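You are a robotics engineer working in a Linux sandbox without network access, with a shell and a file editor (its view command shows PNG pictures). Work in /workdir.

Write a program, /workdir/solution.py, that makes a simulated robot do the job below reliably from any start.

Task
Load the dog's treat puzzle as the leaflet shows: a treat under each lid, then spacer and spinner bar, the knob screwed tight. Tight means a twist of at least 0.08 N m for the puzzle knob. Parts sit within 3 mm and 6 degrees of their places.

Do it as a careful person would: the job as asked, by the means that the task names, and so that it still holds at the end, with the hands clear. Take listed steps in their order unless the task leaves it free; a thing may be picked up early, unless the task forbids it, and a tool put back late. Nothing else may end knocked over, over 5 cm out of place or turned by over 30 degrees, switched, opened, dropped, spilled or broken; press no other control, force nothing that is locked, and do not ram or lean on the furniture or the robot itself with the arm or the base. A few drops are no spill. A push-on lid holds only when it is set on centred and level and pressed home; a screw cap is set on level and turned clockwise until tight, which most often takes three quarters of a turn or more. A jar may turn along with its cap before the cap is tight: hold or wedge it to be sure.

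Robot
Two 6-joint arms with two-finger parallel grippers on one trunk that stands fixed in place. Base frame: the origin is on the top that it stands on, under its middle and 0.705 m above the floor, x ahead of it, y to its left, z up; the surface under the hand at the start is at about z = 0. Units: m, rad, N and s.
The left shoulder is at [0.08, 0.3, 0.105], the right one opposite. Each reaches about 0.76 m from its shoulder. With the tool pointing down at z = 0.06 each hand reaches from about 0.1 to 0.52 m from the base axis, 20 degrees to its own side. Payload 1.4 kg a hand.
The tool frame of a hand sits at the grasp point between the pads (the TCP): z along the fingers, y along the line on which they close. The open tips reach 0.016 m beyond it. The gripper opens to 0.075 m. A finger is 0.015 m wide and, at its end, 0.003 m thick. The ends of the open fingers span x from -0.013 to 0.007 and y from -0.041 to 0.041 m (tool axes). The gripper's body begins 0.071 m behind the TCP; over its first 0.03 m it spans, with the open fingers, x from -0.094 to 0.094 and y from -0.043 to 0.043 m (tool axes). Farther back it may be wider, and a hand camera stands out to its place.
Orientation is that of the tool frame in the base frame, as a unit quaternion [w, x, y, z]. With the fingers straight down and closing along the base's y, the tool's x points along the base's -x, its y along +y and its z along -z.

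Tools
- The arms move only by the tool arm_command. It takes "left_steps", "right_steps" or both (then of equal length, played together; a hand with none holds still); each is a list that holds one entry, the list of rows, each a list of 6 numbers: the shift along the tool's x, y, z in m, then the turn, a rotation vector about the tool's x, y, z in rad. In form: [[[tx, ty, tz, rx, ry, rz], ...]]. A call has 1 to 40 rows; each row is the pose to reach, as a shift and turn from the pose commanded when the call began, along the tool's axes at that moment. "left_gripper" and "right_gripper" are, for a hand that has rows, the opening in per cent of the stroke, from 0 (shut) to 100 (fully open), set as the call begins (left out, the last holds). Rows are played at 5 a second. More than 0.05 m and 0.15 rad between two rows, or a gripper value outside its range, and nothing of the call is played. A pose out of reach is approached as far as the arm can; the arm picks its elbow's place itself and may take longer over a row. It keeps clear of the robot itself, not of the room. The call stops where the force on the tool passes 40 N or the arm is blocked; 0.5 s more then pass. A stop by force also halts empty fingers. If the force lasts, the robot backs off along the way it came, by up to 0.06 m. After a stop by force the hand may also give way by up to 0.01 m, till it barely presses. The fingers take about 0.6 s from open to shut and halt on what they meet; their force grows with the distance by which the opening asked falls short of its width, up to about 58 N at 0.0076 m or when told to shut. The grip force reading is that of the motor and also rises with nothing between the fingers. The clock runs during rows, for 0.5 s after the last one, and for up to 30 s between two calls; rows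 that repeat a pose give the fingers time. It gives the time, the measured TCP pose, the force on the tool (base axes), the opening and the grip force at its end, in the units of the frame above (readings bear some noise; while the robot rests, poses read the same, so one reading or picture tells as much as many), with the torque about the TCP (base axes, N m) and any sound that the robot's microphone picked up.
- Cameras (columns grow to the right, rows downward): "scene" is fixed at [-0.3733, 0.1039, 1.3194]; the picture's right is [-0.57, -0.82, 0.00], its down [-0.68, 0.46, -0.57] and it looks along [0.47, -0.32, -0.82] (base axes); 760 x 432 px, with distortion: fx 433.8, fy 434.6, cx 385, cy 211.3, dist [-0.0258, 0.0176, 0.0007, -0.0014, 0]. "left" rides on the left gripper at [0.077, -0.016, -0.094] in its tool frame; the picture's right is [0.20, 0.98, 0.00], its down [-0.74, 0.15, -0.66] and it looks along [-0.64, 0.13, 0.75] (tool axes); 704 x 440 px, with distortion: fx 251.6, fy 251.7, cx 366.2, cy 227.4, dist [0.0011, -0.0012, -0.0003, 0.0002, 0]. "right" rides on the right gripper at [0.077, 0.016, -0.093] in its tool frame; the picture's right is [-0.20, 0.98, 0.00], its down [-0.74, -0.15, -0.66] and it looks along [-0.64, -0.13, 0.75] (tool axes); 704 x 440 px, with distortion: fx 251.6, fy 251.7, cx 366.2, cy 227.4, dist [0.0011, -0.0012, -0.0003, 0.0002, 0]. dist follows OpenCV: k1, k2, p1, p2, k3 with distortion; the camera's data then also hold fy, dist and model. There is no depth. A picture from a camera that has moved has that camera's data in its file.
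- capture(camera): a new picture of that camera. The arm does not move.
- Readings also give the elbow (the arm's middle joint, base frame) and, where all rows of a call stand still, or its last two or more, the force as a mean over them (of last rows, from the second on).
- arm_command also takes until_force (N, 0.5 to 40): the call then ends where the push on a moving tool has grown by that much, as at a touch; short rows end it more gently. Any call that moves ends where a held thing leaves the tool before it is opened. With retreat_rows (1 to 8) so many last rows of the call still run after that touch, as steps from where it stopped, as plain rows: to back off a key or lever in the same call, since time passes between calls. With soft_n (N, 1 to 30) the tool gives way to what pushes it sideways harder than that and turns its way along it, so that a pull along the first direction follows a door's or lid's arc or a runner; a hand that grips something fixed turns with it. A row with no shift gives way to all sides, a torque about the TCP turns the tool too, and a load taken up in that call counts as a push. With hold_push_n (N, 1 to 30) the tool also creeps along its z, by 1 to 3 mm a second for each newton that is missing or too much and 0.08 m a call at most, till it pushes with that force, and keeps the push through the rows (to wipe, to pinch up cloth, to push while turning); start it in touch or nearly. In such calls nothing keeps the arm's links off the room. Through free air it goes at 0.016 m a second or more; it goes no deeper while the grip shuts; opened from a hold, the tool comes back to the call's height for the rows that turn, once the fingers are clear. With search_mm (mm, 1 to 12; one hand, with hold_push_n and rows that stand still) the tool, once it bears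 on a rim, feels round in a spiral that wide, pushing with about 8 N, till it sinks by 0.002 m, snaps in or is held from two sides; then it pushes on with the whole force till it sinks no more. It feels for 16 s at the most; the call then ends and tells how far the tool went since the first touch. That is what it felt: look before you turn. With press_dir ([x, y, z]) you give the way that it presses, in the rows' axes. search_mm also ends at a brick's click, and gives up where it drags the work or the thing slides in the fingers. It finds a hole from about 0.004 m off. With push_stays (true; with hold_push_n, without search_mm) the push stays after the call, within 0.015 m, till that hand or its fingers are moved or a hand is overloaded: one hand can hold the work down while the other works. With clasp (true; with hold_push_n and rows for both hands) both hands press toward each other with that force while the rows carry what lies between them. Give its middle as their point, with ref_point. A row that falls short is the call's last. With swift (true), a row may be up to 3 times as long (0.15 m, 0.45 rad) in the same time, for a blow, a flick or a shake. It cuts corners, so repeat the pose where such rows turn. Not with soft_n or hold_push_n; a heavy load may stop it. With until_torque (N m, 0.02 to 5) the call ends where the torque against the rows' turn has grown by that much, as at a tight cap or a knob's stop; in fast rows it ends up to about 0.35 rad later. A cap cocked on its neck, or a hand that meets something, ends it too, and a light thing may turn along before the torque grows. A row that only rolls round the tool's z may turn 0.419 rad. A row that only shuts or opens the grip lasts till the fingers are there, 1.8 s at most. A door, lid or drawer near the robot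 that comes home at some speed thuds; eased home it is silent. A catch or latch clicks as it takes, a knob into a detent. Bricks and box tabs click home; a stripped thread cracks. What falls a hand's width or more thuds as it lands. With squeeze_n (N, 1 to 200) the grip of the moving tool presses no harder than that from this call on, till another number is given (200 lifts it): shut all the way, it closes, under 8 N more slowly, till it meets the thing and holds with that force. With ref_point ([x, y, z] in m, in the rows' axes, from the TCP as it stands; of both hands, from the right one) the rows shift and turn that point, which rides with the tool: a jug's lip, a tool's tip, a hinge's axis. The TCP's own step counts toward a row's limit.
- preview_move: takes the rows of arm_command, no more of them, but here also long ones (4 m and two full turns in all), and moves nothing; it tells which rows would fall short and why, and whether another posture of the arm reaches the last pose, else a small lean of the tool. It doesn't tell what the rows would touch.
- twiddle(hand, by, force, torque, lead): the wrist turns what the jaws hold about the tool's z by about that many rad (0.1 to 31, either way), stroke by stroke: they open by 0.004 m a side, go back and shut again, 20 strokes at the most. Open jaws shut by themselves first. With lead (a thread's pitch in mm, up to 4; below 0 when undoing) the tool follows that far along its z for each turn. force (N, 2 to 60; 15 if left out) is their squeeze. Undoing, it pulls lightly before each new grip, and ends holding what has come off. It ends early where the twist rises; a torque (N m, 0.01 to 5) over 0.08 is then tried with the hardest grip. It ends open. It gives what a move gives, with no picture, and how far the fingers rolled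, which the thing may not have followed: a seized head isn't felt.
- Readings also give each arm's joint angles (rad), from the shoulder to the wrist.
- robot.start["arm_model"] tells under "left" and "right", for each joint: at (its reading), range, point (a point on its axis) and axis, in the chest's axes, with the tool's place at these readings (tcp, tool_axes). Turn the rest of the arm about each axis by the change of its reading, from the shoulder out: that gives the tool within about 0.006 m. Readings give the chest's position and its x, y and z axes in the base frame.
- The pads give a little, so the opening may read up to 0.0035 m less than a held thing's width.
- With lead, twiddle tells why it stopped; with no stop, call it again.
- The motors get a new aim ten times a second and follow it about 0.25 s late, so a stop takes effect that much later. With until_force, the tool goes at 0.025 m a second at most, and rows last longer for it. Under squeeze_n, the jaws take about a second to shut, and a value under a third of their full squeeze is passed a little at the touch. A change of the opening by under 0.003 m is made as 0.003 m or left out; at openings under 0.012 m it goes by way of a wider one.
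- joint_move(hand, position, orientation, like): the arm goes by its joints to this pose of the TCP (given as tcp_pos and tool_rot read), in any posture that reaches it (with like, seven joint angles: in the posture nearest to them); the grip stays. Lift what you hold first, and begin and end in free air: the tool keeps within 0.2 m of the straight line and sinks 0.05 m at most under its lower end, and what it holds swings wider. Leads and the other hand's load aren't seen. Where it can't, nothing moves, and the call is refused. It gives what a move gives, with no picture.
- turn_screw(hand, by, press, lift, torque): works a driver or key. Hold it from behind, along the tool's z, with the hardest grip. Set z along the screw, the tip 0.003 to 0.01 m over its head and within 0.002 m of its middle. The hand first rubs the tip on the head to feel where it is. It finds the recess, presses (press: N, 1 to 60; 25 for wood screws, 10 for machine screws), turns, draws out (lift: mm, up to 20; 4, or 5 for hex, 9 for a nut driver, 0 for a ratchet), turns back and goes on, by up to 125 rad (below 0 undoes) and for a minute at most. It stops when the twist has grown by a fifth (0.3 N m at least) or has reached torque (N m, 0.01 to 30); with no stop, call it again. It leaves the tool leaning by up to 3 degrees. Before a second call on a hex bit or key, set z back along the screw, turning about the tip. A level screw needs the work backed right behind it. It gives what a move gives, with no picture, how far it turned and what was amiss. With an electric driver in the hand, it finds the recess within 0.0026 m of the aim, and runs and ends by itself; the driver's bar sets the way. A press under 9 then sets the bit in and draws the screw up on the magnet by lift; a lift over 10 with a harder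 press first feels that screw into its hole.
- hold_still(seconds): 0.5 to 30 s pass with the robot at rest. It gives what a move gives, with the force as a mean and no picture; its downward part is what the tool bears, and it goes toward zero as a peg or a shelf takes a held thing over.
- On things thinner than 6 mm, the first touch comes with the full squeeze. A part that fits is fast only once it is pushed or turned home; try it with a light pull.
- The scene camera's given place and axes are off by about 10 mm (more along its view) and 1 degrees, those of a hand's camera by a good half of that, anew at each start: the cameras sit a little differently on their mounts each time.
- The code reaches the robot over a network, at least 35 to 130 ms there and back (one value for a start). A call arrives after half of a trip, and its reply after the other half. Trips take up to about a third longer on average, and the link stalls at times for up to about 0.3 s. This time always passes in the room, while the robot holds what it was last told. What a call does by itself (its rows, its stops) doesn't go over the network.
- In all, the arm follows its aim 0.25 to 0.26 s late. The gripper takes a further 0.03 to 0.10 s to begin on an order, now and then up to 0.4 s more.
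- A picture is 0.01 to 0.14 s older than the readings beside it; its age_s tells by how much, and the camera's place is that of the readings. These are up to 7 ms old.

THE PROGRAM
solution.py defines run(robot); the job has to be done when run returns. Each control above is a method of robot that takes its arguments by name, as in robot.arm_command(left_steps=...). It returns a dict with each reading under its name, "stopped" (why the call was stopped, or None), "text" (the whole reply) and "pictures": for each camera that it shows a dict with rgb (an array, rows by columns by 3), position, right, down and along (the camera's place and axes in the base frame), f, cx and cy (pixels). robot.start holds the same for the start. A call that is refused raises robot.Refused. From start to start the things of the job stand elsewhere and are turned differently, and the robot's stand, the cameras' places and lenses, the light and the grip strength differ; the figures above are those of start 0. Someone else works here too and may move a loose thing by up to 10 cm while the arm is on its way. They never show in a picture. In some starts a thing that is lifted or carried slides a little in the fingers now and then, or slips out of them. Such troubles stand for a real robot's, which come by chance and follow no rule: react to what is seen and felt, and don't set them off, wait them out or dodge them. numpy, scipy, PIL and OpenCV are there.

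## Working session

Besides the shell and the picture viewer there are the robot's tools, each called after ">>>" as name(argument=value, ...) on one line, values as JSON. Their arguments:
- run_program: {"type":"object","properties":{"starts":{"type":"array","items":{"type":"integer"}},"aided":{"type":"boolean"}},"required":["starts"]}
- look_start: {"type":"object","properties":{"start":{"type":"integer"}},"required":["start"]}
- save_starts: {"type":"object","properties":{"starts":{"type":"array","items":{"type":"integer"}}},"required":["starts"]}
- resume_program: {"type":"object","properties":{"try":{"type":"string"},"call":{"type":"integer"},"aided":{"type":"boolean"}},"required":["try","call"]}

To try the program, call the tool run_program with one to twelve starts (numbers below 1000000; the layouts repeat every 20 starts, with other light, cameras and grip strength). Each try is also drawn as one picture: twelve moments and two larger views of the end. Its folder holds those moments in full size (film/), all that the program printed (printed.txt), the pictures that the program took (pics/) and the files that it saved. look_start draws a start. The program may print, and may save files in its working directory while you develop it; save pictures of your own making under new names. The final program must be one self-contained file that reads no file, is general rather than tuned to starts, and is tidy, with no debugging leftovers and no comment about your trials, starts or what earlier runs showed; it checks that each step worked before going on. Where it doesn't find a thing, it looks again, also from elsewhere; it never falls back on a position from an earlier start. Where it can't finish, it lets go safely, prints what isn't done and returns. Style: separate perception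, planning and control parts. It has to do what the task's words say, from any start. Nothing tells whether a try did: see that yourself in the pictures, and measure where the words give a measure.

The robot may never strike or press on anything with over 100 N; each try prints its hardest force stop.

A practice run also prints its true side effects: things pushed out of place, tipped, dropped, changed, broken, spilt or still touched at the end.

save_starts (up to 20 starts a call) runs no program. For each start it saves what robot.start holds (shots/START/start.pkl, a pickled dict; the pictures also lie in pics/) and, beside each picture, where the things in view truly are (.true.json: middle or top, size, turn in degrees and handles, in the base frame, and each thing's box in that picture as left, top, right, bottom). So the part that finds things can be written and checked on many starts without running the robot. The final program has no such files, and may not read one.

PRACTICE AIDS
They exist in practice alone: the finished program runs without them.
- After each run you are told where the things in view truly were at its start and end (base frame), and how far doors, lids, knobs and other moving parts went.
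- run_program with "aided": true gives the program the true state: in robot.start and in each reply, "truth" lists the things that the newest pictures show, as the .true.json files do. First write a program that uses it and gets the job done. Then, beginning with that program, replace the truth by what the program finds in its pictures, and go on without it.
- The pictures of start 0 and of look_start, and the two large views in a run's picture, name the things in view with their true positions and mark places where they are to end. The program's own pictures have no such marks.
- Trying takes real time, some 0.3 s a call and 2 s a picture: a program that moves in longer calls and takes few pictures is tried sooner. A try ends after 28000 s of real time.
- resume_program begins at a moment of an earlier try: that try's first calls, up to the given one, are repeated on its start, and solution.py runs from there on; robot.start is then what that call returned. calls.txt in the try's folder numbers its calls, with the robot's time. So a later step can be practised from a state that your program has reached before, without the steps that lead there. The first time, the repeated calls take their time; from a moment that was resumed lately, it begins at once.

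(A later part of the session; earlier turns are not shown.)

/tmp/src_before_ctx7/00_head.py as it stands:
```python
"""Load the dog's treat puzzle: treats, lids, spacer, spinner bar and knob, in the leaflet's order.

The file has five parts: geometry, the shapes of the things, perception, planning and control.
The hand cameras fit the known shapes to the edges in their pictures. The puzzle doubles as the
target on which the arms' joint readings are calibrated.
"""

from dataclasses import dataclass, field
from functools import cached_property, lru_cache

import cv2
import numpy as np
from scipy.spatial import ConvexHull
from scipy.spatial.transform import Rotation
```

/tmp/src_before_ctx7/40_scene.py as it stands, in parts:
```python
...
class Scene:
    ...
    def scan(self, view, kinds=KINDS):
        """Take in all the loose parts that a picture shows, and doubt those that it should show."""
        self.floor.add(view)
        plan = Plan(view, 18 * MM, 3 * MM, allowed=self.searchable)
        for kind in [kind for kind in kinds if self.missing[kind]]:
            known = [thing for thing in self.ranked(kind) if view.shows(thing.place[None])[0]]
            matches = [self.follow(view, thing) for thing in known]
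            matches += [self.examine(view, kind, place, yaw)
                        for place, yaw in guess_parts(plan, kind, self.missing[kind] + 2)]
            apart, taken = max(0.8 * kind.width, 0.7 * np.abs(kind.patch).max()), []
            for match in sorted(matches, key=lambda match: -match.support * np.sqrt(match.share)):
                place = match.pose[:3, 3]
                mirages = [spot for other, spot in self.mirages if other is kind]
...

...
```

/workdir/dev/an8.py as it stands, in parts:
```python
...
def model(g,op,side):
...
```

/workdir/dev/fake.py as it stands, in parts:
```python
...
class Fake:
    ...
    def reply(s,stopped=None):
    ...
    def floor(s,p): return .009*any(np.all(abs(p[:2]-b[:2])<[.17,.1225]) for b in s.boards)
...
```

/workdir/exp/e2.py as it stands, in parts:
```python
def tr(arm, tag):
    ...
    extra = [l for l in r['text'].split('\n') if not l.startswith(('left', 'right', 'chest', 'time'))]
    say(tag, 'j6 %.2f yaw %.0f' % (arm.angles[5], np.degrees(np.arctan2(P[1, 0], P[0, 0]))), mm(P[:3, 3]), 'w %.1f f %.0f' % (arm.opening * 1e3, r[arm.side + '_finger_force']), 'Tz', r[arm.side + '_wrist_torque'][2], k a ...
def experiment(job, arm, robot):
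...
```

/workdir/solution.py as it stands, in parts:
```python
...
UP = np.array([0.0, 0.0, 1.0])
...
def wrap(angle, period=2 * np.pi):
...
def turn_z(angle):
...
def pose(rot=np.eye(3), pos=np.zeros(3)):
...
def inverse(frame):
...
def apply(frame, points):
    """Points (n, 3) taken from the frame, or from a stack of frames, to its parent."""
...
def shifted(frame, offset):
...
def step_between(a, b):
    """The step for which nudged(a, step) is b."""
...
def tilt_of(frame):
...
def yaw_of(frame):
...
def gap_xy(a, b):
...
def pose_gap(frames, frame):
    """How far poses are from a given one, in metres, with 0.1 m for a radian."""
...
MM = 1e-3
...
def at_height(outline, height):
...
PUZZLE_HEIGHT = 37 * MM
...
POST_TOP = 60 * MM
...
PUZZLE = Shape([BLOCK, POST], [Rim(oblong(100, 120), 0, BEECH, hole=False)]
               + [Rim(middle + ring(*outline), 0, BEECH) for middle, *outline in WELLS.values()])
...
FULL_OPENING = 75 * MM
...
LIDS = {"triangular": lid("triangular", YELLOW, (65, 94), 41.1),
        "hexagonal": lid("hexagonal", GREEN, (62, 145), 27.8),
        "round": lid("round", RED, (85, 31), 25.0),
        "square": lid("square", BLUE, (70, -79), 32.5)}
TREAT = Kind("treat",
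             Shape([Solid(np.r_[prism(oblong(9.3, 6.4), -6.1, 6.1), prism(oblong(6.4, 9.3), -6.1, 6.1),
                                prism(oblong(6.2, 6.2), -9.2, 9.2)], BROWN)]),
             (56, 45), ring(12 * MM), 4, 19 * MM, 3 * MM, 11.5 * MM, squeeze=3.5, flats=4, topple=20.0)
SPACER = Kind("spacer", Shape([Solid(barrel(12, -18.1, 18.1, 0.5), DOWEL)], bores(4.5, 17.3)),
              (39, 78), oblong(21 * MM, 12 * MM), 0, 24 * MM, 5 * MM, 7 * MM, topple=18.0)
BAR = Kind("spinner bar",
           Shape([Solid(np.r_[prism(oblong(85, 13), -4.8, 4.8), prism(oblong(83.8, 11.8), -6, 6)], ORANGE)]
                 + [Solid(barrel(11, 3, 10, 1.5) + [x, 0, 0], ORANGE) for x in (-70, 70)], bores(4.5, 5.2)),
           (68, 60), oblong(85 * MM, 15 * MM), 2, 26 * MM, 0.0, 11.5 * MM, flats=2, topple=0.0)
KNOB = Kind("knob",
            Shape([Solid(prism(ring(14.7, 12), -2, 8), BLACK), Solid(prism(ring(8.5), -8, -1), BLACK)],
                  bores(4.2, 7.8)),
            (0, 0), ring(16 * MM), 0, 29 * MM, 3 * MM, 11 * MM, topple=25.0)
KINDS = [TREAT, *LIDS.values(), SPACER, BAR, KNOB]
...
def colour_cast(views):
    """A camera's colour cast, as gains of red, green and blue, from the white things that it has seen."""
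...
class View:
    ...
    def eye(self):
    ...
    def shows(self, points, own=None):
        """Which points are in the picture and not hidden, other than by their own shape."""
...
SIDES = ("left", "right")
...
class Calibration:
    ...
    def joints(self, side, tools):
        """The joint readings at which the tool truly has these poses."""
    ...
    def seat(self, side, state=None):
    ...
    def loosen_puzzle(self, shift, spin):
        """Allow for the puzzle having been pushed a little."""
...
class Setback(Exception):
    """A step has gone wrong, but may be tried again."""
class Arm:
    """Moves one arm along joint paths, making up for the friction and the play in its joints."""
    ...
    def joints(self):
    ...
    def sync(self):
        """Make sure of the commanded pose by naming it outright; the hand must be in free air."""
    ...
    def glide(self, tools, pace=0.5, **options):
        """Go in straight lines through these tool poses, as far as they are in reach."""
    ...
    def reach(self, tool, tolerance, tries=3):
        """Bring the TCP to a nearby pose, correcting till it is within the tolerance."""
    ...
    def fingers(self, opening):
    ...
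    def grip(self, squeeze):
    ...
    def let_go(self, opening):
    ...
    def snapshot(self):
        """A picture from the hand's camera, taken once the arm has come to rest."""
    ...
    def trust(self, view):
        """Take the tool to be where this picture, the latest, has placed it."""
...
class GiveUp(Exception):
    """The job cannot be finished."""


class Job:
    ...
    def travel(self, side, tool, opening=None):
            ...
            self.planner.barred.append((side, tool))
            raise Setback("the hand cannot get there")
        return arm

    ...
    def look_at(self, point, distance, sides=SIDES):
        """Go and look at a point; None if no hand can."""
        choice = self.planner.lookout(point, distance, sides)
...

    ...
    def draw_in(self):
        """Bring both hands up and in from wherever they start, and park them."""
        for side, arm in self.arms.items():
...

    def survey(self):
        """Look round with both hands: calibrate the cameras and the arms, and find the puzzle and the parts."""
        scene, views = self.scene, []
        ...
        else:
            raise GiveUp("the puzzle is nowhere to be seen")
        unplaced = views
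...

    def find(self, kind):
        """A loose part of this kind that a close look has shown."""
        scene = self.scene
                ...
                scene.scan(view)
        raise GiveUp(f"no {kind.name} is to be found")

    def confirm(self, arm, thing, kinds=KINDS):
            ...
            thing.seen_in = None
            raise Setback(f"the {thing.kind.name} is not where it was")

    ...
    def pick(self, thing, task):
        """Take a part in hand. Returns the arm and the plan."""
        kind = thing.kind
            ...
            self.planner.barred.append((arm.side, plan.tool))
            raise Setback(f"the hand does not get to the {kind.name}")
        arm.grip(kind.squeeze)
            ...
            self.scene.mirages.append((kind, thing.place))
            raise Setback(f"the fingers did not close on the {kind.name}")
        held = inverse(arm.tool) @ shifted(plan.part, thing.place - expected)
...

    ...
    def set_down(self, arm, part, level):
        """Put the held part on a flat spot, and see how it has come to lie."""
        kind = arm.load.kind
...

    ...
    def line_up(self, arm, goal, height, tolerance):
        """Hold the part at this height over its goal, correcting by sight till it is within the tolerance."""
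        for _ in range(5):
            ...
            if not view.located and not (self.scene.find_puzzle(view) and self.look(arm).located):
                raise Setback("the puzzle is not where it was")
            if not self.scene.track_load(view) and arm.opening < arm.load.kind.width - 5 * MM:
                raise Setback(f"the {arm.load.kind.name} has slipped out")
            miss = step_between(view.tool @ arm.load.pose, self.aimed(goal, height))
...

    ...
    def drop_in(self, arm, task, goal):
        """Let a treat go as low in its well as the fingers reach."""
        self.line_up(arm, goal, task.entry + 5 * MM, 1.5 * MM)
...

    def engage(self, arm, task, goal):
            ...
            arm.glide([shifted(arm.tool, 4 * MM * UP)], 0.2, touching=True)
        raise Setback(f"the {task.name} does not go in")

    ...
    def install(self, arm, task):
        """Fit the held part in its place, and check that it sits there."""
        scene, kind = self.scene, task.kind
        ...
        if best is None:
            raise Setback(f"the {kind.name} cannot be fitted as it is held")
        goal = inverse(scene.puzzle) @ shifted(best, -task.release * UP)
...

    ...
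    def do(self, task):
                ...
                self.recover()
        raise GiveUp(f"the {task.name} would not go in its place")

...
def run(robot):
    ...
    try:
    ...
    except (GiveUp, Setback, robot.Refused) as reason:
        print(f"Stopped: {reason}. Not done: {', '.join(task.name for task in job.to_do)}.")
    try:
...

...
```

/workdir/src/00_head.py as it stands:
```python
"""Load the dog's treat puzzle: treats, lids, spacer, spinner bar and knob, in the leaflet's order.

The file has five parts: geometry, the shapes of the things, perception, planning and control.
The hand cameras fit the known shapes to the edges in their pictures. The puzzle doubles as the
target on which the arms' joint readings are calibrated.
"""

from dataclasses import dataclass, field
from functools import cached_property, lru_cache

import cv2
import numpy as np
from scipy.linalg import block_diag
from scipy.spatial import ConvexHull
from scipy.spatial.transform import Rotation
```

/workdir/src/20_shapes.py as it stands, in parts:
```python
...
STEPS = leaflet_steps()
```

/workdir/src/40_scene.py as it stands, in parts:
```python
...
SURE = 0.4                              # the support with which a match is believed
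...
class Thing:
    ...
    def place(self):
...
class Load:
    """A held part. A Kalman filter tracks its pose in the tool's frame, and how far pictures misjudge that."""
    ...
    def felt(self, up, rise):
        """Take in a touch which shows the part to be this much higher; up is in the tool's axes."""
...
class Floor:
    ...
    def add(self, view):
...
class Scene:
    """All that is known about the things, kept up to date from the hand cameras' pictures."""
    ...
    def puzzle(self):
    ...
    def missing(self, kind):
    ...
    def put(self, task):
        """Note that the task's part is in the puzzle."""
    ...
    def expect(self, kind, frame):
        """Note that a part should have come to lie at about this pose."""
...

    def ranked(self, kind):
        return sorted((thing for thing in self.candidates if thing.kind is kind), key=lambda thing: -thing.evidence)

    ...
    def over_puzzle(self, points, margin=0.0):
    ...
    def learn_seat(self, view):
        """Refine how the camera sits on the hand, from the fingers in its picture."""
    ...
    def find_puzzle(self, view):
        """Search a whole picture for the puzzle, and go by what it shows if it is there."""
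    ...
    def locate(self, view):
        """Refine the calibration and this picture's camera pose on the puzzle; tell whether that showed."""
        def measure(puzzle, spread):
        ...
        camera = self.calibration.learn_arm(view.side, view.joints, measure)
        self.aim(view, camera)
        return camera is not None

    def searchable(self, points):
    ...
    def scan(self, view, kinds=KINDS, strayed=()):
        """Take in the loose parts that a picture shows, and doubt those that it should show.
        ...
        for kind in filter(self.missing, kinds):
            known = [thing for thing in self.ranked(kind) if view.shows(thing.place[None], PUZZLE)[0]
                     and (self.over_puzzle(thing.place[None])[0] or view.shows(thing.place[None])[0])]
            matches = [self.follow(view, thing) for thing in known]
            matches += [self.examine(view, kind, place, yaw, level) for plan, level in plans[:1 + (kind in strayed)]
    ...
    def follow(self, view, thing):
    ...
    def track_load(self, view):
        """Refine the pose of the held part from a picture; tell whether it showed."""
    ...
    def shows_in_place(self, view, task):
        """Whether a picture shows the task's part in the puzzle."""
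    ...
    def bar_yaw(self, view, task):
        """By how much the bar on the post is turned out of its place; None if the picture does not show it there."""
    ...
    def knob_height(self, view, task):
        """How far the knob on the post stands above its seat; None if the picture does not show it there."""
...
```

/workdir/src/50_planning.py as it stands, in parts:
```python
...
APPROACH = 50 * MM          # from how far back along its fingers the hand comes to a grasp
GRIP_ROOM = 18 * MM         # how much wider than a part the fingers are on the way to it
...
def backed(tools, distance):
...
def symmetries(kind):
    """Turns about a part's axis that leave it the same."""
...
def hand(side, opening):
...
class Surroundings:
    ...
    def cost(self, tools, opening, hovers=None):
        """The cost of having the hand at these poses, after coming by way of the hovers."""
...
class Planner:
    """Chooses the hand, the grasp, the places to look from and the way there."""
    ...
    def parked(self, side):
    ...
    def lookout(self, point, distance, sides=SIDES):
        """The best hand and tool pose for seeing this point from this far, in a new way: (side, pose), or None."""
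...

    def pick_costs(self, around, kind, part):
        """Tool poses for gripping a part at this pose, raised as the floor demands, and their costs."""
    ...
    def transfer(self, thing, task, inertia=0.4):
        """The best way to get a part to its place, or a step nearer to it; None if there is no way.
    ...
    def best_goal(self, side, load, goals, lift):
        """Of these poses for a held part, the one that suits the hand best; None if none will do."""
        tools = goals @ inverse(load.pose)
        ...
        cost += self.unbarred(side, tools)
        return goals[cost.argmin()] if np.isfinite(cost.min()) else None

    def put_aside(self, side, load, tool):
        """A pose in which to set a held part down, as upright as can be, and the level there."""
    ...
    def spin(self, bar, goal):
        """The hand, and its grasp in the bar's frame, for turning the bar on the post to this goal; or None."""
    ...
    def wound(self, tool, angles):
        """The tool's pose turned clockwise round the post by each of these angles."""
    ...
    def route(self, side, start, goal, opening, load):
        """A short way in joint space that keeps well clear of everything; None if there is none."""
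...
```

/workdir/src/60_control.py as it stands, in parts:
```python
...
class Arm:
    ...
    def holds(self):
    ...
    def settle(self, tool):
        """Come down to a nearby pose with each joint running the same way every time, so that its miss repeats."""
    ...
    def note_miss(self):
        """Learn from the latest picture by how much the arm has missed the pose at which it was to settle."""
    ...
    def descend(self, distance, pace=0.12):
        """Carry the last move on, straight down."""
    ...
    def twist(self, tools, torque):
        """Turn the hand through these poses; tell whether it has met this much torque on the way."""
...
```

```bash
cd /workdir && python - <<'EOF'
def sub(path, old, new):
    s = open(path).read()
    assert s.count(old) == 1, (path, old, s.count(old))
    open(path, 'w').write(s.replace(old, new))
sub('src/40_scene.py', '''            known = [thing for thing in self.ranked(kind) if view.shows(thing.place[None], PUZZLE)[0]
                     and (self.over_puzzle(thing.place[None])[0] or view.shows(thing.place[None])[0])]
''', '''            known = [thing for thing in self.ranked(kind) if view.shows(thing.place[None])[0]]
''')
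sub('src/00_head.py', 'from dataclasses import', 'from collections import Counter\nfrom dataclasses import')
EOF
cat > src/70_job.py <<'EOF'


# ----------------------------------------------------------------------------
# Control: the job
# ----------------------------------------------------------------------------

class GiveUp(Exception):
    """The job cannot be finished."""


class Job:
    ATTEMPTS = 12
    STROKES = 20
    SEATED = 0.12           # N m: the rise of the twist that ends a stroke with the knob
    TIGHT = 0.15            # N m: the least twist that the knob must then bear, well over the 0.08 asked
    HOVER = 13 * MM         # how high over its entry a part is first brought
    # Stations (azimuth, radius, height, lean) from which each hand first looks round, and further ones.
    SURVEY = [(70, 0.22, 0.24, 28), (15, 0.22, 0.24, 28), (-40, 0.22, 0.24, 28),
              (-45, 0.15, 0.14, 4), (15, 0.15, 0.14, 4), (75, 0.15, 0.14, 4)]
    SECOND_SURVEY = [(40, 0.2, 0.26, 34), (-12, 0.2, 0.26, 34), (-62, 0.2, 0.26, 34), (-20, 0.2, 0.18, 12)]

    def __init__(self, robot):
        self.robot, self.scene = robot, Scene(robot.start)
        self.arms = {side: Arm(robot, self.scene.calibration, side) for side in SIDES}
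        self.planner = Planner(self.scene, lambda side: self.arms[side].tool)
        self.to_do = list(STEPS)
        self.busy = None            # the arm that is not parked
        self.upset = False          # whether that arm has yet to recover from a setback
        self.view = None            # the latest picture
        self.source = None          # the tool's pose at the latest grasp
        self.last_seen = {}         # where each kind of part was last sought
        self.astray = Counter()     # how many parts of each kind were picked up but not put down as intended

    # Getting about

    def travel(self, side, tool, opening=FULL_OPENING):
        """Bring a hand to a pose by a clear way, after parking the other one; an empty hand takes this opening."""
        arm = self.arms[side]
        if self.busy not in (None, arm):
            self.park()
        self.busy, arm.trim = arm, np.zeros(6)
        goal, widest = self.scene.calibration.joints(side, tool), max(arm.opening, 0.0 if arm.load else opening)
        path = None if np.isnan(goal).any() else self.planner.route(side, arm.joints, goal, widest, arm.load)
        if path is not None:
            arm.follow(path, 0.75) if arm.load else arm.follow(path, 1.0, **arm.fingers(opening))
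        if path is None or pose_gap(arm.tool, tool) > 0.015:
            self.planner.barred.append((side, tool))
            raise Setback("the hand cannot get there")
        return arm

    def park(self):
        self.travel(self.busy.side, self.planner.parked(self.busy.side))
        self.busy = None

    def look(self, arm):
        """Take a picture, and see in it where the hand and what it holds truly are."""
        if arm.load and not arm.holds:
            raise Setback(f"the {arm.load.kind.name} has slipped out")
        view = self.view = arm.snapshot()
        self.scene.locate(view)
        arm.trust(view)
        if arm.load:
            self.scene.track_load(view)
        return view

    def look_at(self, point, distance, sides=SIDES):
        """Go and look at a point; None if no hand can."""
        choice = self.planner.lookout(point, distance, sides)
        return choice and self.look(self.travel(*choice))

    def views_of(self, task):
        """The latest picture and, as far as they are asked for, others of the task's place."""
        yield self.view
        for distance in (0.17, 0.2):
            view = self.look_at((self.scene.puzzle @ task.place)[:3, 3], distance)
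            if view:
                yield view

    # Finding things

    def draw_in(self):
        """Bring both hands up and in from wherever they start, and park them."""
        for side, arm in self.arms.items():
            x, y, _ = arm.tool[:3, 3] - arm.model.base
            azimuth = np.degrees(np.arctan2(y if side == "left" else -y, x))
            poses = [self.planner.station(side, azimuth, 0.25, 0.2, 20), self.planner.parked(side)]
            arm.sync()
            arm.follow(self.scene.calibration.joints(side, np.array(poses)))

    def look_round(self, side, stations):
        """Pictures from those of the stations that the hand can get to."""
        views = []
        for station in stations:
            try:
                views.append(self.travel(side, self.planner.station(side, *station)).snapshot())
            except Setback:
                self.recover()
        return views

    def survey(self):
        """Look round with both hands: calibrate the cameras and the arms, and find the puzzle and the parts."""
        scene, views = self.scene, []
        for stations in (self.SURVEY, self.SECOND_SURVEY):
            for side in SIDES[::-1]:
                new = self.look_round(side, stations)
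                views += new
                for view in new:
                    view.cast = self.arms[side].cast = colour_cast(new)
                    scene.learn_seat(view)
            if any(scene.find_puzzle(view) for view in sorted(views, key=lambda view: abs(view.eye[1]))):
                break
        else:
            raise GiveUp("the puzzle is nowhere to be seen")
        for view in views * 2:
            if not view.located:
                scene.locate(view)
        for side in SIDES:
            if sum(view.located for view in views if view.side == side) < 2:
                self.look_at(scene.puzzle[:3, 3], 0.3, [side])
        scene.stage = scene.puzzle
        for view in views:
            scene.aim(view)
            scene.floor.add(view)
        for view in views:
            scene.scan(view)

    def find(self, kind):
        """A loose part of this kind that a close look has shown."""
        scene = self.scene
        places = self.planner.search_places(self.last_seen.get(kind, scene.puzzle[:3, 3]))
        while places:
            things = [thing for thing in scene.ranked(kind) if thing.evidence > 0.25 + 0.05 * thing.tries]
            for thing in things[:scene.missing(kind)]:
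                if thing.seen_in and thing.evidence > SURE:
                    return thing
            if things:
                things[0].tries += 1
                view = self.look_at(things[0].place, 0.15 + 0.02 * min(things[0].tries, 3))
            else:
                view = self.look_at(places.pop(0), 0.27)
            if view:
                scene.scan(view, strayed=+self.astray)
        raise GiveUp(f"no {kind.name} is to be found")

    # Picking up and setting down

    def hover(self, thing, task):
        """Choose a grasp and hold a hand over it, till a look from there bears it out. Returns the arm and the plan."""
        for looks in range(5):
            plan = self.planner.transfer(thing, task, 0.4 * 2 ** looks)
            if plan is None:
                thing.seen_in = None
                raise Setback(f"no grasp suits the {thing.kind.name}")
            arm, above = self.arms[plan.side], backed(plan.tool, APPROACH)
            if looks and pose_gap(above, arm.tool) < 0.03:
                return arm, plan
            view = self.look(self.travel(plan.side, above, thing.kind.width + GRIP_ROOM))
            self.scene.scan(view)
            if thing.seen_in is not view:
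                thing.seen_in = None
                raise Setback(f"the {thing.kind.name} is not where it was")
        raise Setback(f"the {thing.kind.name} looks different each time")

    def pick(self, thing, task):
        """Take a part in hand. Returns the arm and the plan."""
        kind, self.last_seen[thing.kind] = thing.kind, thing.place
        arm, plan = self.hover(thing, task)
        above, expected = backed(plan.tool, APPROACH), thing.place
        arm.glide([above, plan.tool] if pose_gap(above, arm.tool) > 6 * MM else [plan.tool], 0.4)
        self.scene.scan(self.look(arm), [kind])
        if gap_xy(thing.place, expected) > 10 * MM:
            raise Setback(f"the {kind.name} has moved")
        tool, part = shifted([plan.tool, plan.part], thing.place - expected)
        arm.reach(tool, 1.5 * MM, 2)
        if pose_gap(arm.tool, tool) > 8 * MM:
            self.planner.barred.append((arm.side, tool))
            raise Setback(f"the hand does not get to the {kind.name}")
        arm.grip(kind.squeeze)
        if not -5 * MM < arm.opening - kind.width < 7 * MM:
            thing.seen_in, thing.evidence, thing.tries = None, 0.8 * thing.evidence, thing.tries + 1
            raise Setback(f"the fingers did not close on the {kind.name}")
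        self.source, self.astray[kind] = arm.tool, self.astray[kind] + 1
        arm.load = self.scene.picked(thing, inverse(arm.tool) @ part, arm.side)
        arm.glide([shifted(arm.tool, 4 * MM * UP), backed(arm.tool, APPROACH)], 0.4)
        self.look(arm)
        return arm, plan

    def release(self, arm, room, rise=3 * MM):
        """Open the fingers by this much, draw back, first straight up, and look."""
        arm.let_go(arm.opening + room)
        above = shifted(arm.tool, rise * UP)
        arm.glide([above, backed(above, APPROACH - rise)], 0.4, touching=True)
        return self.look(arm)

    def set_down(self, arm, part, level):
        """Put the held part on a flat spot, and see how it has come to lie."""
        kind = arm.load.kind
        self.last_seen[kind] = part[:3, 3]
        self.look(self.travel(arm.side, backed(part @ inverse(arm.load.pose), 0.025)))
        arm.glide([shifted(part, -2 * MM * UP) @ inverse(arm.load.pose)], 0.2, touching=True)
        self.scene.expect(kind, pose(turn_z(yaw_of(part)), np.r_[part[:2, 3], level + kind.foot]))
        self.astray[kind] -= 1
        self.scene.scan(self.release(arm, GRIP_ROOM))

    # Fitting a part

    def aimed(self, goal, height):
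        return shifted(self.scene.puzzle @ goal, height * UP)

    def height_over(self, arm, goal):
        return (arm.tool @ arm.load.pose)[2, 3] - self.aimed(goal, 0.0)[2, 3]

    def present(self, arm, task):
        """Bring the held part over its place. Returns the pose in the puzzle's frame that it is to get."""
        scene, kind, height = self.scene, task.kind, task.entry + self.HOVER
        for tries in range(3):
            goals = self.aimed(task.place @ symmetries(kind), task.release)
            best = self.planner.best_goal(arm.side, arm.load, goals, height - task.release)
            if best is None:
                raise Setback(f"the {kind.name} cannot be fitted as it is held")
            goal = task.place @ symmetries(kind)[best]
            view = self.look(self.travel(arm.side, self.aimed(goal, height) @ inverse(arm.load.pose)))
            if view.located or tries:
                if pose_gap(arm.tool @ arm.load.pose, self.aimed(goal, height)) < 0.012:
                    arm.offset = -arm.trim
                    return goal
            elif not scene.find_puzzle(view):
                view = self.look_at(scene.puzzle[:3, 3], 0.3, [arm.side])
                if not (view and (view.located or scene.find_puzzle(view))):
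                    break
        raise Setback("the puzzle is not where it was")

    def line_up(self, arm, goal, height, tolerance):
        """Hold the part at this height over its goal, correcting by sight till it is within the tolerance."""
        for tries in range(4):
            arm.settle(self.aimed(goal, height) @ inverse(arm.load.pose))
            self.look(arm)
            arm.note_miss()
            miss = step_between(arm.tool @ arm.load.pose, self.aimed(goal, height))
            if np.hypot(*miss[:2]) < tolerance + 0.15 * MM * tries and np.linalg.norm(miss[3:]) < 0.03:
                return

    def drop_in(self, arm, task, goal):
        """Let a treat go as low in its well as the fingers reach."""
        self.line_up(arm, goal, task.entry + 5 * MM, 1.5 * MM)
        sink = self.planner.sink(task, self.aimed(goal, task.release) @ inverse(arm.load.pose), arm.opening + 6 * MM)
        arm.descend(self.height_over(arm, goal) - task.release + sink, 0.2)
        self.release(arm, 5 * MM, sink + 3 * MM)

    def engage(self, arm, task, goal):
        """Get a part started on the post or in its well. Returns the height to which it has been pushed."""
        depth = min(task.entry + 2 * MM, 14 * MM)
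        started = task.entry - (2 * MM if task.kind is KNOB else 0.55 * depth)
        for aside in self.planner.PECKS:
            aim = shifted(goal, (inverse(self.scene.puzzle) @ arm.tool)[:3, :2] @ aside * [1, 1, 0])
            self.line_up(arm, aim, task.entry + 3.5 * MM, 0.7 * MM)
            arm.descend(self.height_over(arm, goal) - task.entry + depth)
            located, height = self.look(arm).located, self.height_over(arm, goal)
            if height < started:
                return task.entry - depth
            if located and abs(height - task.entry) < 6 * MM:
                arm.load.felt(arm.tool[2, :3], task.entry - 0.6 * MM - height)
        raise Setback(f"the {task.name} does not go in")

    def slide_home(self, arm, task, goal):
        """Put a lid in its well, or a part on the post, and press it lightly on its seat."""
        height = self.engage(arm, task, goal)
        for depth in (3 * MM, 15 * MM):
            arm.descend(height + depth, 0.2)
            height = -depth
            self.look(arm)
            if self.height_over(arm, goal) < 2.5 * MM:
                break
        if self.height_over(arm, goal) > 5 * MM:
            raise Setback(f"the {task.name} sticks")
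        if task.kind in (SPACER, BAR):
            self.scene.put(task)
        self.release(arm, 12 * MM)

    def start_thread(self, arm, task, goal):
        """Set the knob on the post and turn it till it withstands a light pull."""
        for _ in range(4):
            self.engage(arm, task, goal)
            self.scene.put(task)
            angles = np.linspace(0.0, min(arm.model.limits[5, 1] - 0.3 - arm.angles[5], 2.6), 12)[1:]
            arm.twist(self.planner.wound(shifted(arm.tool, -3 * MM * UP), angles), self.TIGHT)
            self.look(arm)
            low, height = arm.tool, self.height_over(arm, goal)
            arm.glide([shifted(low, 9 * MM * UP)], 0.2, touching=True)
            self.look(arm)
            if self.height_over(arm, goal) < height + 4.5 * MM:
                arm.glide([low], 0.2, touching=True)
                self.release(arm, GRIP_ROOM)
                return
            del self.scene.fitted[task]
            goal = self.present(arm, task)
        raise Setback("the knob does not take the thread")

    def install(self, arm, task):
        """Fit the held part in its place, and check that it sits there."""
        goal = self.present(arm, task)
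        self.last_seen[task.kind] = self.aimed(goal, 0.0)[:3, 3]
        self.scene.calibration.loosen_puzzle(0.3 * MM, 0.1)
        {TREAT: self.drop_in, KNOB: self.start_thread}.get(task.kind, self.slide_home)(arm, task, goal)
        if task not in self.scene.fitted and not self.sits(task):
            raise Setback(f"the {task.name} is not in its place")
        self.scene.put(task)
        self.astray[task.kind] -= 1

    def sits(self, task):
        """Whether the task's part is to be seen in its place."""
        return any(self.scene.shows_in_place(view, task) for view in self.views_of(task))

    def lose(self, task):
        """Note that a part which was thought to be fitted is not."""
        del self.scene.fitted[task]
        self.astray[task.kind] += 1
        self.last_seen[task.kind] = self.aimed(task.place, 0.0)[:3, 3]
        return Setback(f"the {task.name} has left its place")

    # The spinner bar and the knob, once they are on the post

    def straighten(self, task):
        """Turn the bar till it lies as in the leaflet."""
        scene = self.scene
        for _ in range(4):
            yaws = (scene.bar_yaw(view, task) for view in self.views_of(task))
            yaw = next((yaw for yaw in yaws if yaw is not None), None)
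            if yaw is None:
                raise self.lose(task)
            places = pose(turn_z(np.linspace(yaw, 0.0, 9))) @ task.place
            scene.fitted[task] = places[0]
            if abs(yaw) < np.radians(3.0):
                return
            choice = self.planner.spin(*scene.puzzle @ places[::8])
            if choice is None:
                raise GiveUp("no hand can turn the spinner bar")
            side, grips = choice[0], places @ choice[1]
            arm = self.travel(side, backed(scene.puzzle @ grips[0], 0.03), BAR.width + GRIP_ROOM)
            self.look(arm)
            arm.glide(scene.puzzle @ grips[:1], 0.4)
            arm.grip(8.0)
            arm.glide(scene.puzzle @ grips[1:], 0.3, touching=True)
            scene.fitted[task] = task.place
            self.release(arm, GRIP_ROOM)
        raise Setback("the spinner bar does not stay straight")

    def firm_twist(self, arm):
        """Twist the knob on in a firm grip, which slips well before anything else gives; tell whether it is tight."""
        arm.grip(25.0)
        torques = []
        for tool in self.planner.wound(arm.tool, np.linspace(0.08, 0.32, 5)):
            arm.glide([tool], 0.4, touching=True)
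            torques.append(arm.reply[arm.side + "_wrist_torque"][2])
        return np.mean(torques[1:]) > self.TIGHT

    def tighten(self, task):
        """Screw the knob down, stroke by stroke, till it is tight on its seat."""
        scene, opening = self.scene, KNOB.width + GRIP_ROOM
        strokes = {side: self.planner.stroke(side, scene.puzzle @ task.place) for side in SIDES}
        side = min(SIDES, key=lambda side: strokes[side][1] - (self.arms[side] is self.busy))
        stroke, height = inverse(scene.puzzle) @ strokes[side][0], (scene.fitted[task] - task.place)[2, 3]
        arm = self.travel(side, self.aimed(stroke[0], 0.035), opening)
        for count in range(self.STROKES):
            seen = scene.knob_height(self.look(arm), task)
            height = np.clip(height if seen is None else (height + seen) / 2, 0.0, task.entry)
            scene.fitted[task] = shifted(task.place, height * UP)
            arm.reach(self.aimed(stroke[0], height), 2 * MM, 2)
            arm.grip(14.0)
            if abs(arm.opening - KNOB.width) > 4 * MM:
                raise self.lose(task)
            height = max(height - 0.7 * MM, 0.0)
            stopped = arm.twist(self.aimed(stroke[1:], height), self.SEATED)
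            if (stopped or count > 12) and self.firm_twist(arm):
                self.release(arm, GRIP_ROOM)
                break
            arm.let_go(opening)
            behind = stroke[:np.argmin(pose_gap(self.aimed(stroke, height), arm.tool)) + 1]
            arm.glide(self.aimed(behind[::-1], height), 1.0)
        else:
            raise GiveUp("the knob does not get tight")
        if all((scene.knob_height(view, task) or 0.0) > 3.5 * MM for view in self.views_of(task)):
            raise GiveUp("the knob jams above its seat")

    # The whole

    def recover(self):
        """After a setback, get the busy hand into free air and put down what it still holds."""
        arm, scene = self.busy, self.scene
        if arm is not None:
            if arm.load:
                arm.grip(arm.load.kind.squeeze)
                if not arm.holds:
                    scene.dropped(arm.load.kind, arm.tool[:3, 3])
                    self.last_seen[arm.load.kind] = arm.tool[:3, 3]
            if not arm.holds or not scene.missing(arm.load.kind):
                arm.let_go(max(arm.opening, 0.02) + 8 * MM)
            arm.glide(self.planner.way_out(arm.tool, arm.load), 0.4, touching=True)
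            arm.sync()
            if scene.stage is not None:
                scene.scan(self.look(arm), strayed=() if arm.load else +self.astray)
            if arm.load:
                back = self.source @ arm.load.pose
                self.set_down(arm, *self.planner.put_aside(arm.side, arm.load, arm.tool)
                              or (back, apply(back, arm.load.kind.shape.corners)[:, 2].min()))
        self.upset = False

    def persist(self, action, task):
        """Try an action till it tells that it is done, recovering from setbacks."""
        for _ in range(self.ATTEMPTS):
            try:
                if self.upset:
                    self.recover()
                if action(task):
                    return
            except Setback:
                self.upset = True
        raise GiveUp(f"the {task.name} would not go in its place")

    def advance(self, task):
        """Take a step of the leaflet on as far as one grasp gets it; tell whether it is done."""
        scene, kind = self.scene, task.kind
        if self.astray[kind] and task not in scene.fitted and self.sits(task):
            scene.put(task)
        if task not in scene.fitted:
            arm, plan = self.pick(self.find(kind), task)
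            if plan.level is not None:
                self.set_down(arm, plan.goal, plan.level)
                return False
            self.install(arm, task)
        if kind is BAR:
            self.straighten(task)
        if kind is KNOB:
            self.tighten(task)
        return True

    def recheck(self, task):
        """Make sure that a lid or the bar has stayed in its place, and put it back if not."""
        if task.kind is not BAR and task in self.scene.fitted and not self.sits(task):
            raise self.lose(task)
        return self.advance(task)

    def load_puzzle(self):
        self.draw_in()
        self.survey()
        for action, tasks in [(self.advance, STEPS),
                              (self.recheck, [task for task in STEPS if task.kind in (*LIDS.values(), BAR)])]:
            for task in tasks:
                self.to_do = self.to_do or [task]
                self.persist(action, task)
                self.to_do.remove(task)

    def clear_hands(self):
        """Put down whatever is still held, and park."""
        for _ in range(3):
            try:
                if self.upset:
                    self.recover()
                if self.busy:
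                    self.park()
                return
            except (Setback, self.robot.Refused):
                self.upset = True
        print("Not done: a hand could not be brought clear.")


def run(robot):
    job = Job(robot)
    try:
        job.load_puzzle()
    except (GiveUp, Setback, robot.Refused) as reason:
        job.upset = True
        print(f"Stopped: {reason}. Not done: {', '.join(task.name for task in job.to_do)}.")
    job.clear_hands()
EOF
python - <<'EOF'
def sub(path, old, new):
    s = open(path).read()
    assert s.count(old) == 1, (path, old, s.count(old))
    open(path, 'w').write(s.replace(old, new))
S='/workdir/src/40_scene.py'; P='/workdir/src/50_planning.py'
sub(S, '''    def ranked(self, kind):
''', '''    def dropped(self, kind, point):
        """Note that a part has fallen from this point."""
        level = PUZZLE_HEIGHT if self.over_puzzle(point[None])[0] else self.floor.height(point)
        self.expect(kind, pose(pos=np.r_[point[:2], level + kind.foot]))

    def picked(self, thing, held, side):
        """Note that a part at this pose in the tool's frame has been gripped, and return it as a load."""
        self.candidates = [other for other in self.candidates if other is not thing]
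        held = shifted(held, -apply(held, [thing.kind.hold * UP])[0] * [0, 1, 0])     # the fingers centre it
        return Load(thing.kind, held, 1.0 if tilt_of(thing.pose) < 0.03 else 5.0, self.calibration.seat(side)[:3, 3])

    def ranked(self, kind):
''')
sub(S, '''"""Refine the calibration and this picture's camera pose on the puzzle; tell whether that showed."""''', '''"""Refine the calibration and this picture's camera pose on the puzzle, if that shows."""''')
sub(S, '''        self.aim(view, camera)
        return camera is not None
''', '''        self.aim(view, camera)
        view.located = camera is not None
''')
sub(P, '''        """Of these poses for a held part, the one that suits the hand best; None if none will do."""''', '''        """Which of these poses for a held part suits the hand best; None if none will do."""''')
sub(P, '''        return goals[cost.argmin()] if np.isfinite(cost.min()) else None
''', '''        return cost.argmin() if np.isfinite(cost.min()) else None

    def way_out(self, tool, load):
        """Tool poses that lead into free air, and take a held part off the post."""
        if load is None:
            return [shifted(tool, 3 * MM * UP), backed(shifted(tool, 3 * MM * UP), 0.025)]
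        part, rise = (tool @ load.pose)[:3, 3], 0.015
        if gap_xy(part, self.scene.puzzle[:3, 3]) < 0.02:
            rise = max(rise, PUZZLE_HEIGHT + POST_TOP + 0.01 + load.kind.foot - part[2])
        return [shifted(tool, rise * UP), backed(shifted(tool, rise * UP), 0.02)]
''')
sub(P, '''    def pick_costs(self''', '''    def search_places(self, last):
        """Points to look at for a part that was last at this one: twice there, then all round the puzzle."""
        grid = at_height(np.mgrid[-0.16:0.25:0.18, -0.45:0.5:0.18].reshape(2, -1).T, -0.02)
        grid = sorted(apply(self.scene.stage, grid), key=lambda point: gap_xy(point, last))
        return [np.r_[last[:2], 0.02]] * 2 + grid

    def pick_costs(self''')
EOF
cat > src/90_dev.py <<'EOF'


# ---- development wrapper (not part of the final program) ----
import pickle, traceback, io, time as _time
ONLY = None
LIMIT = 1250
LOG = []
NAMES = {'treat': 'dog treat', 'spacer': 'wooden spacer', 'knob': 'puzzle knob'}
class OutOfTime(BaseException): pass
class Rec:
    def __init__(s, robot):
        s.r, s.start, s.Refused, s.n, s.t, s.truth, s.cpu = robot, robot.start, robot.Refused, 0, 0.0, [], _time.process_time()
        s.spent = 0.0
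    def __getattr__(s, name):
        def call(**a):
            if s.t > LIMIT: raise OutOfTime
            s.n += 1; s.spent += _time.process_time() - s.cpu
            try: r = getattr(s.r, name)(**a)
            except s.Refused as e:
                say('REFUSED', name, e); LOG.append(dict(ev='refused', n=s.n, name=name, args=a, why=str(e))); raise
            k = {x: y for x, y in r.items() if x != 'pictures'}
            k['pictures'] = {c: {x: y for x, y in p.items() if x != 'rgb'} for c, p in r.get('pictures', {}).items()}
            LOG.append(dict(ev='call', n=s.n, name=name, args=a, reply=k))
            s.t = r.get('time', s.t)
            if name == 'capture': s.truth = r.get('truth', [])
            if r.get('stopped'): say('STOPPED', name, r['stopped'])
            s.cpu = _time.process_time()
            return r
        return call
REC = None
TRACE = []
def say(*a):
    TRACE.append(' '.join(map(str, ('%3d %3.0fs' % (REC.n, REC.t), *a))))
    if LIVE: print(TRACE[-1])
LIVE = False
def mm(v): return '[' + ' '.join('%.1f' % (1e3 * x) for x in v) + ']'
def dg(v): return '[' + ' '.join('%.1f' % np.degrees(x) for x in np.atleast_1d(v)) + ']'
def off_truth(kind, frame):
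    c = [t for t in REC.truth if t['name'] == NAMES.get(kind.name, kind.name)]
    if not c: return ''
    t = min(c, key=lambda t: np.linalg.norm(np.array(t['centre']) - frame[:3, 3]))
    return 'err %s yaw %s tilt %.0f/%s' % (mm(frame[:3, 3] - t['centre']), dg(wrap(yaw_of(frame) - np.radians(t['yaw']), 2 * np.pi / kind.turns)) if kind.turns else '-', np.degrees(tilt_of(frame)), round(t.get('tilt', 0)))
def hook(cls, name, after=None, before=None):
    f = getattr(cls, name)
    def g(*a, **k):
        if before: before(*a, **k)
        r = f(*a, **k)
        if after: after(r, *a, **k)
        return r
    setattr(cls, name, g)
def _look(v, job, arm, *a, **k):
    v.n = REC.n
    LOG.append(dict(ev='look', n=REC.n, side=arm.side, camera=v.camera, tool=v.tool, joints=v.joints, opening=v.opening, located=v.located, surprise=getattr(job.scene.calibration, 'surprise', 0), puzzle=job.scene.puzzle, trim=arm.trim,
                    load=v.load and (v.load.kind.name, v.load.pose), fitted=[(t.kind.name, p) for t, p in job.scene.fitted.items()], stage=job.scene.stage, truth=REC.truth))
def _seen(load, frame, information): LOG.append(dict(ev='seen', n=REC.n, kind=load.kind.name, raw=frame, information=information, prior=load.pose, bias=load.bias, spread=load.spread.copy()))
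def _track(ok, sc, v, *a, **k):
    LOG.append(dict(ev='load', n=REC.n, ok=ok, kind=v.load.kind.name, pose=v.load.pose, spread=v.load.spread.copy()))
    P = inverse(sc.puzzle) @ v.tool @ v.load.pose
    say('  load', ok, 'loc', v.located and round(sc.calibration.surprise), 'hand', mm(v.load.pose[:3, 3]), 'bias', mm(v.load.bias[:3]), 'puz', mm(P[:3, 3]), 'tilt', dg(tilt_of(P)), 'w %.1f' % (v.opening * 1e3), off_truth(v.load.kind, v.tool @ v.load.pose))
def _puz(sc):
    t = [t for t in REC.truth if t['name'] == 'treat puzzle']
    return 'puzzle %s %s' % (mm(sc.puzzle[:3, 3]), dg(yaw_of(sc.puzzle))) + (' true %s %s' % (t[0]['centre'][:2], t[0]['yaw']) if t else '')
def _survey(_, job):
    say('surveyed', _puz(job.scene))
    for k in KINDS: say('   ', k.name, [(mm(t.place), round(float(t.evidence), 2)) for t in job.scene.ranked(k)[:job.scene.missing(k) + 1]])
def _setback(s, *a): Exception.__init__(s, *a); say('SETBACK', *a)
def _drive(_, arm, start, rows, **k):
    LOG.append(dict(ev='follow', n=REC.n, side=arm.side, start=start, goal=arm.goal, got=arm.joints, angles=arm.angles, leads=arm.leads.copy()))
def _transfer(p, pl, th, task, *a):
    say('  plan', p and (p.side, round(float(p.cost), 1), 'lean', dg(np.arccos(min(1, -p.tool[2, 2]))), 'relay' if p.level is not None else ''), mm(th.place), 'ev %.2f' % th.evidence, off_truth(th.kind, th.pose))
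def _measure(m, sc, v, kind, place, *a):
    if m.support > 0.3 or kind is not BAR: say('  measured', kind.name, 'sup %.2f share %.2f' % (m.support, m.share), mm(step_between(place, m.pose)[:3]), dg(step_between(place, m.pose)[3:]), off_truth(kind, sc.puzzle @ m.pose))
def _torque(arm): return arm.reply[arm.side + '_wrist_torque'][2]
hook(Job, 'look', _look); hook(Scene, 'track_load', _track); hook(Load, 'seen', before=_seen); hook(Job, 'survey', _survey); hook(Arm, 'drive', _drive); hook(Planner, 'transfer', _transfer); hook(Scene, 'measure', _measure)
hook(Job, 'persist', before=lambda job, action, task: say('== TASK', action.__name__, task.name))
hook(Arm, 'grip', lambda _, arm, *a: say('  grip w %.1f f %.1f' % (arm.opening * 1e3, arm.reply[arm.side + '_finger_force'])))
hook(Arm, 'descend', lambda _, arm, d, *a: say('  descended %.1f' % (1e3 * d), 'F', arm.reply[arm.side + '_wrist_force']))
hook(Arm, 'twist', lambda r, arm, *a: say('  twist', r, 'j6 %.2f' % arm.angles[5], 'Tz', _torque(arm)))
hook(Load, 'felt', before=lambda load, up, rise: say('  PECK felt %.1f' % (1e3 * rise)))
hook(Job, 'firm_twist', lambda r, job, arm: say('  firm', r, [e['reply'][arm.side + '_wrist_torque'][2] for e in LOG if e['ev'] == 'call'][-5:]))
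hook(Job, 'look_at', before=lambda job, p, d, *a: say('  look_at', mm(p), '%.2f' % d))
hook(Job, 'set_down', before=lambda job, arm, p, l: say('  set_down', mm(p[:3, 3]), dg(tilt_of(p))))
hook(Job, 'recover', before=lambda job: say('  recover'))
hook(Scene, 'shows_in_place', lambda r, sc, v, task: say('  in place', task.name, r))
hook(Scene, 'bar_yaw', lambda r, *a: say('  bar yaw', r is not None and dg(r)))
hook(Scene, 'knob_height', lambda r, *a: say('  knob height', r is not None and mm([r])))
hook(Scene, 'find_puzzle', lambda r, sc, v: r and say('  found', _puz(sc)))
Setback.__init__ = _setback
if ONLY: STEPS = [t for t in STEPS if any(o in t.name for o in ONLY)]
_run = run
def run(robot):
    global REC
    REC = Rec(robot)
    try: _run(REC)
    except OutOfTime: print('OUT OF TIME')
    except Exception: print(traceback.format_exc())
    print('END %.0f s, compute %.0f s, %d setbacks, %d pecks' % (REC.t, REC.spent, sum('SETBACK' in l and 'torque' not in l for l in TRACE), sum('PECK' in l for l in TRACE)))
    open('trace.txt', 'w').write('\n'.join(TRACE) + '\n')
    start = {k: v for k, v in robot.start.items() if k != 'pictures'}
    start['pictures'] = {c: {x: y for x, y in p.items() if x != 'rgb'} for c, p in robot.start['pictures'].items()}
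    pickle.dump((start, LOG), open('log.pkl', 'wb'))
EOF
dev/build.sh; python -m pyflakes solution.py 2>/dev/null | head
```

```text
2364 solution.py
```

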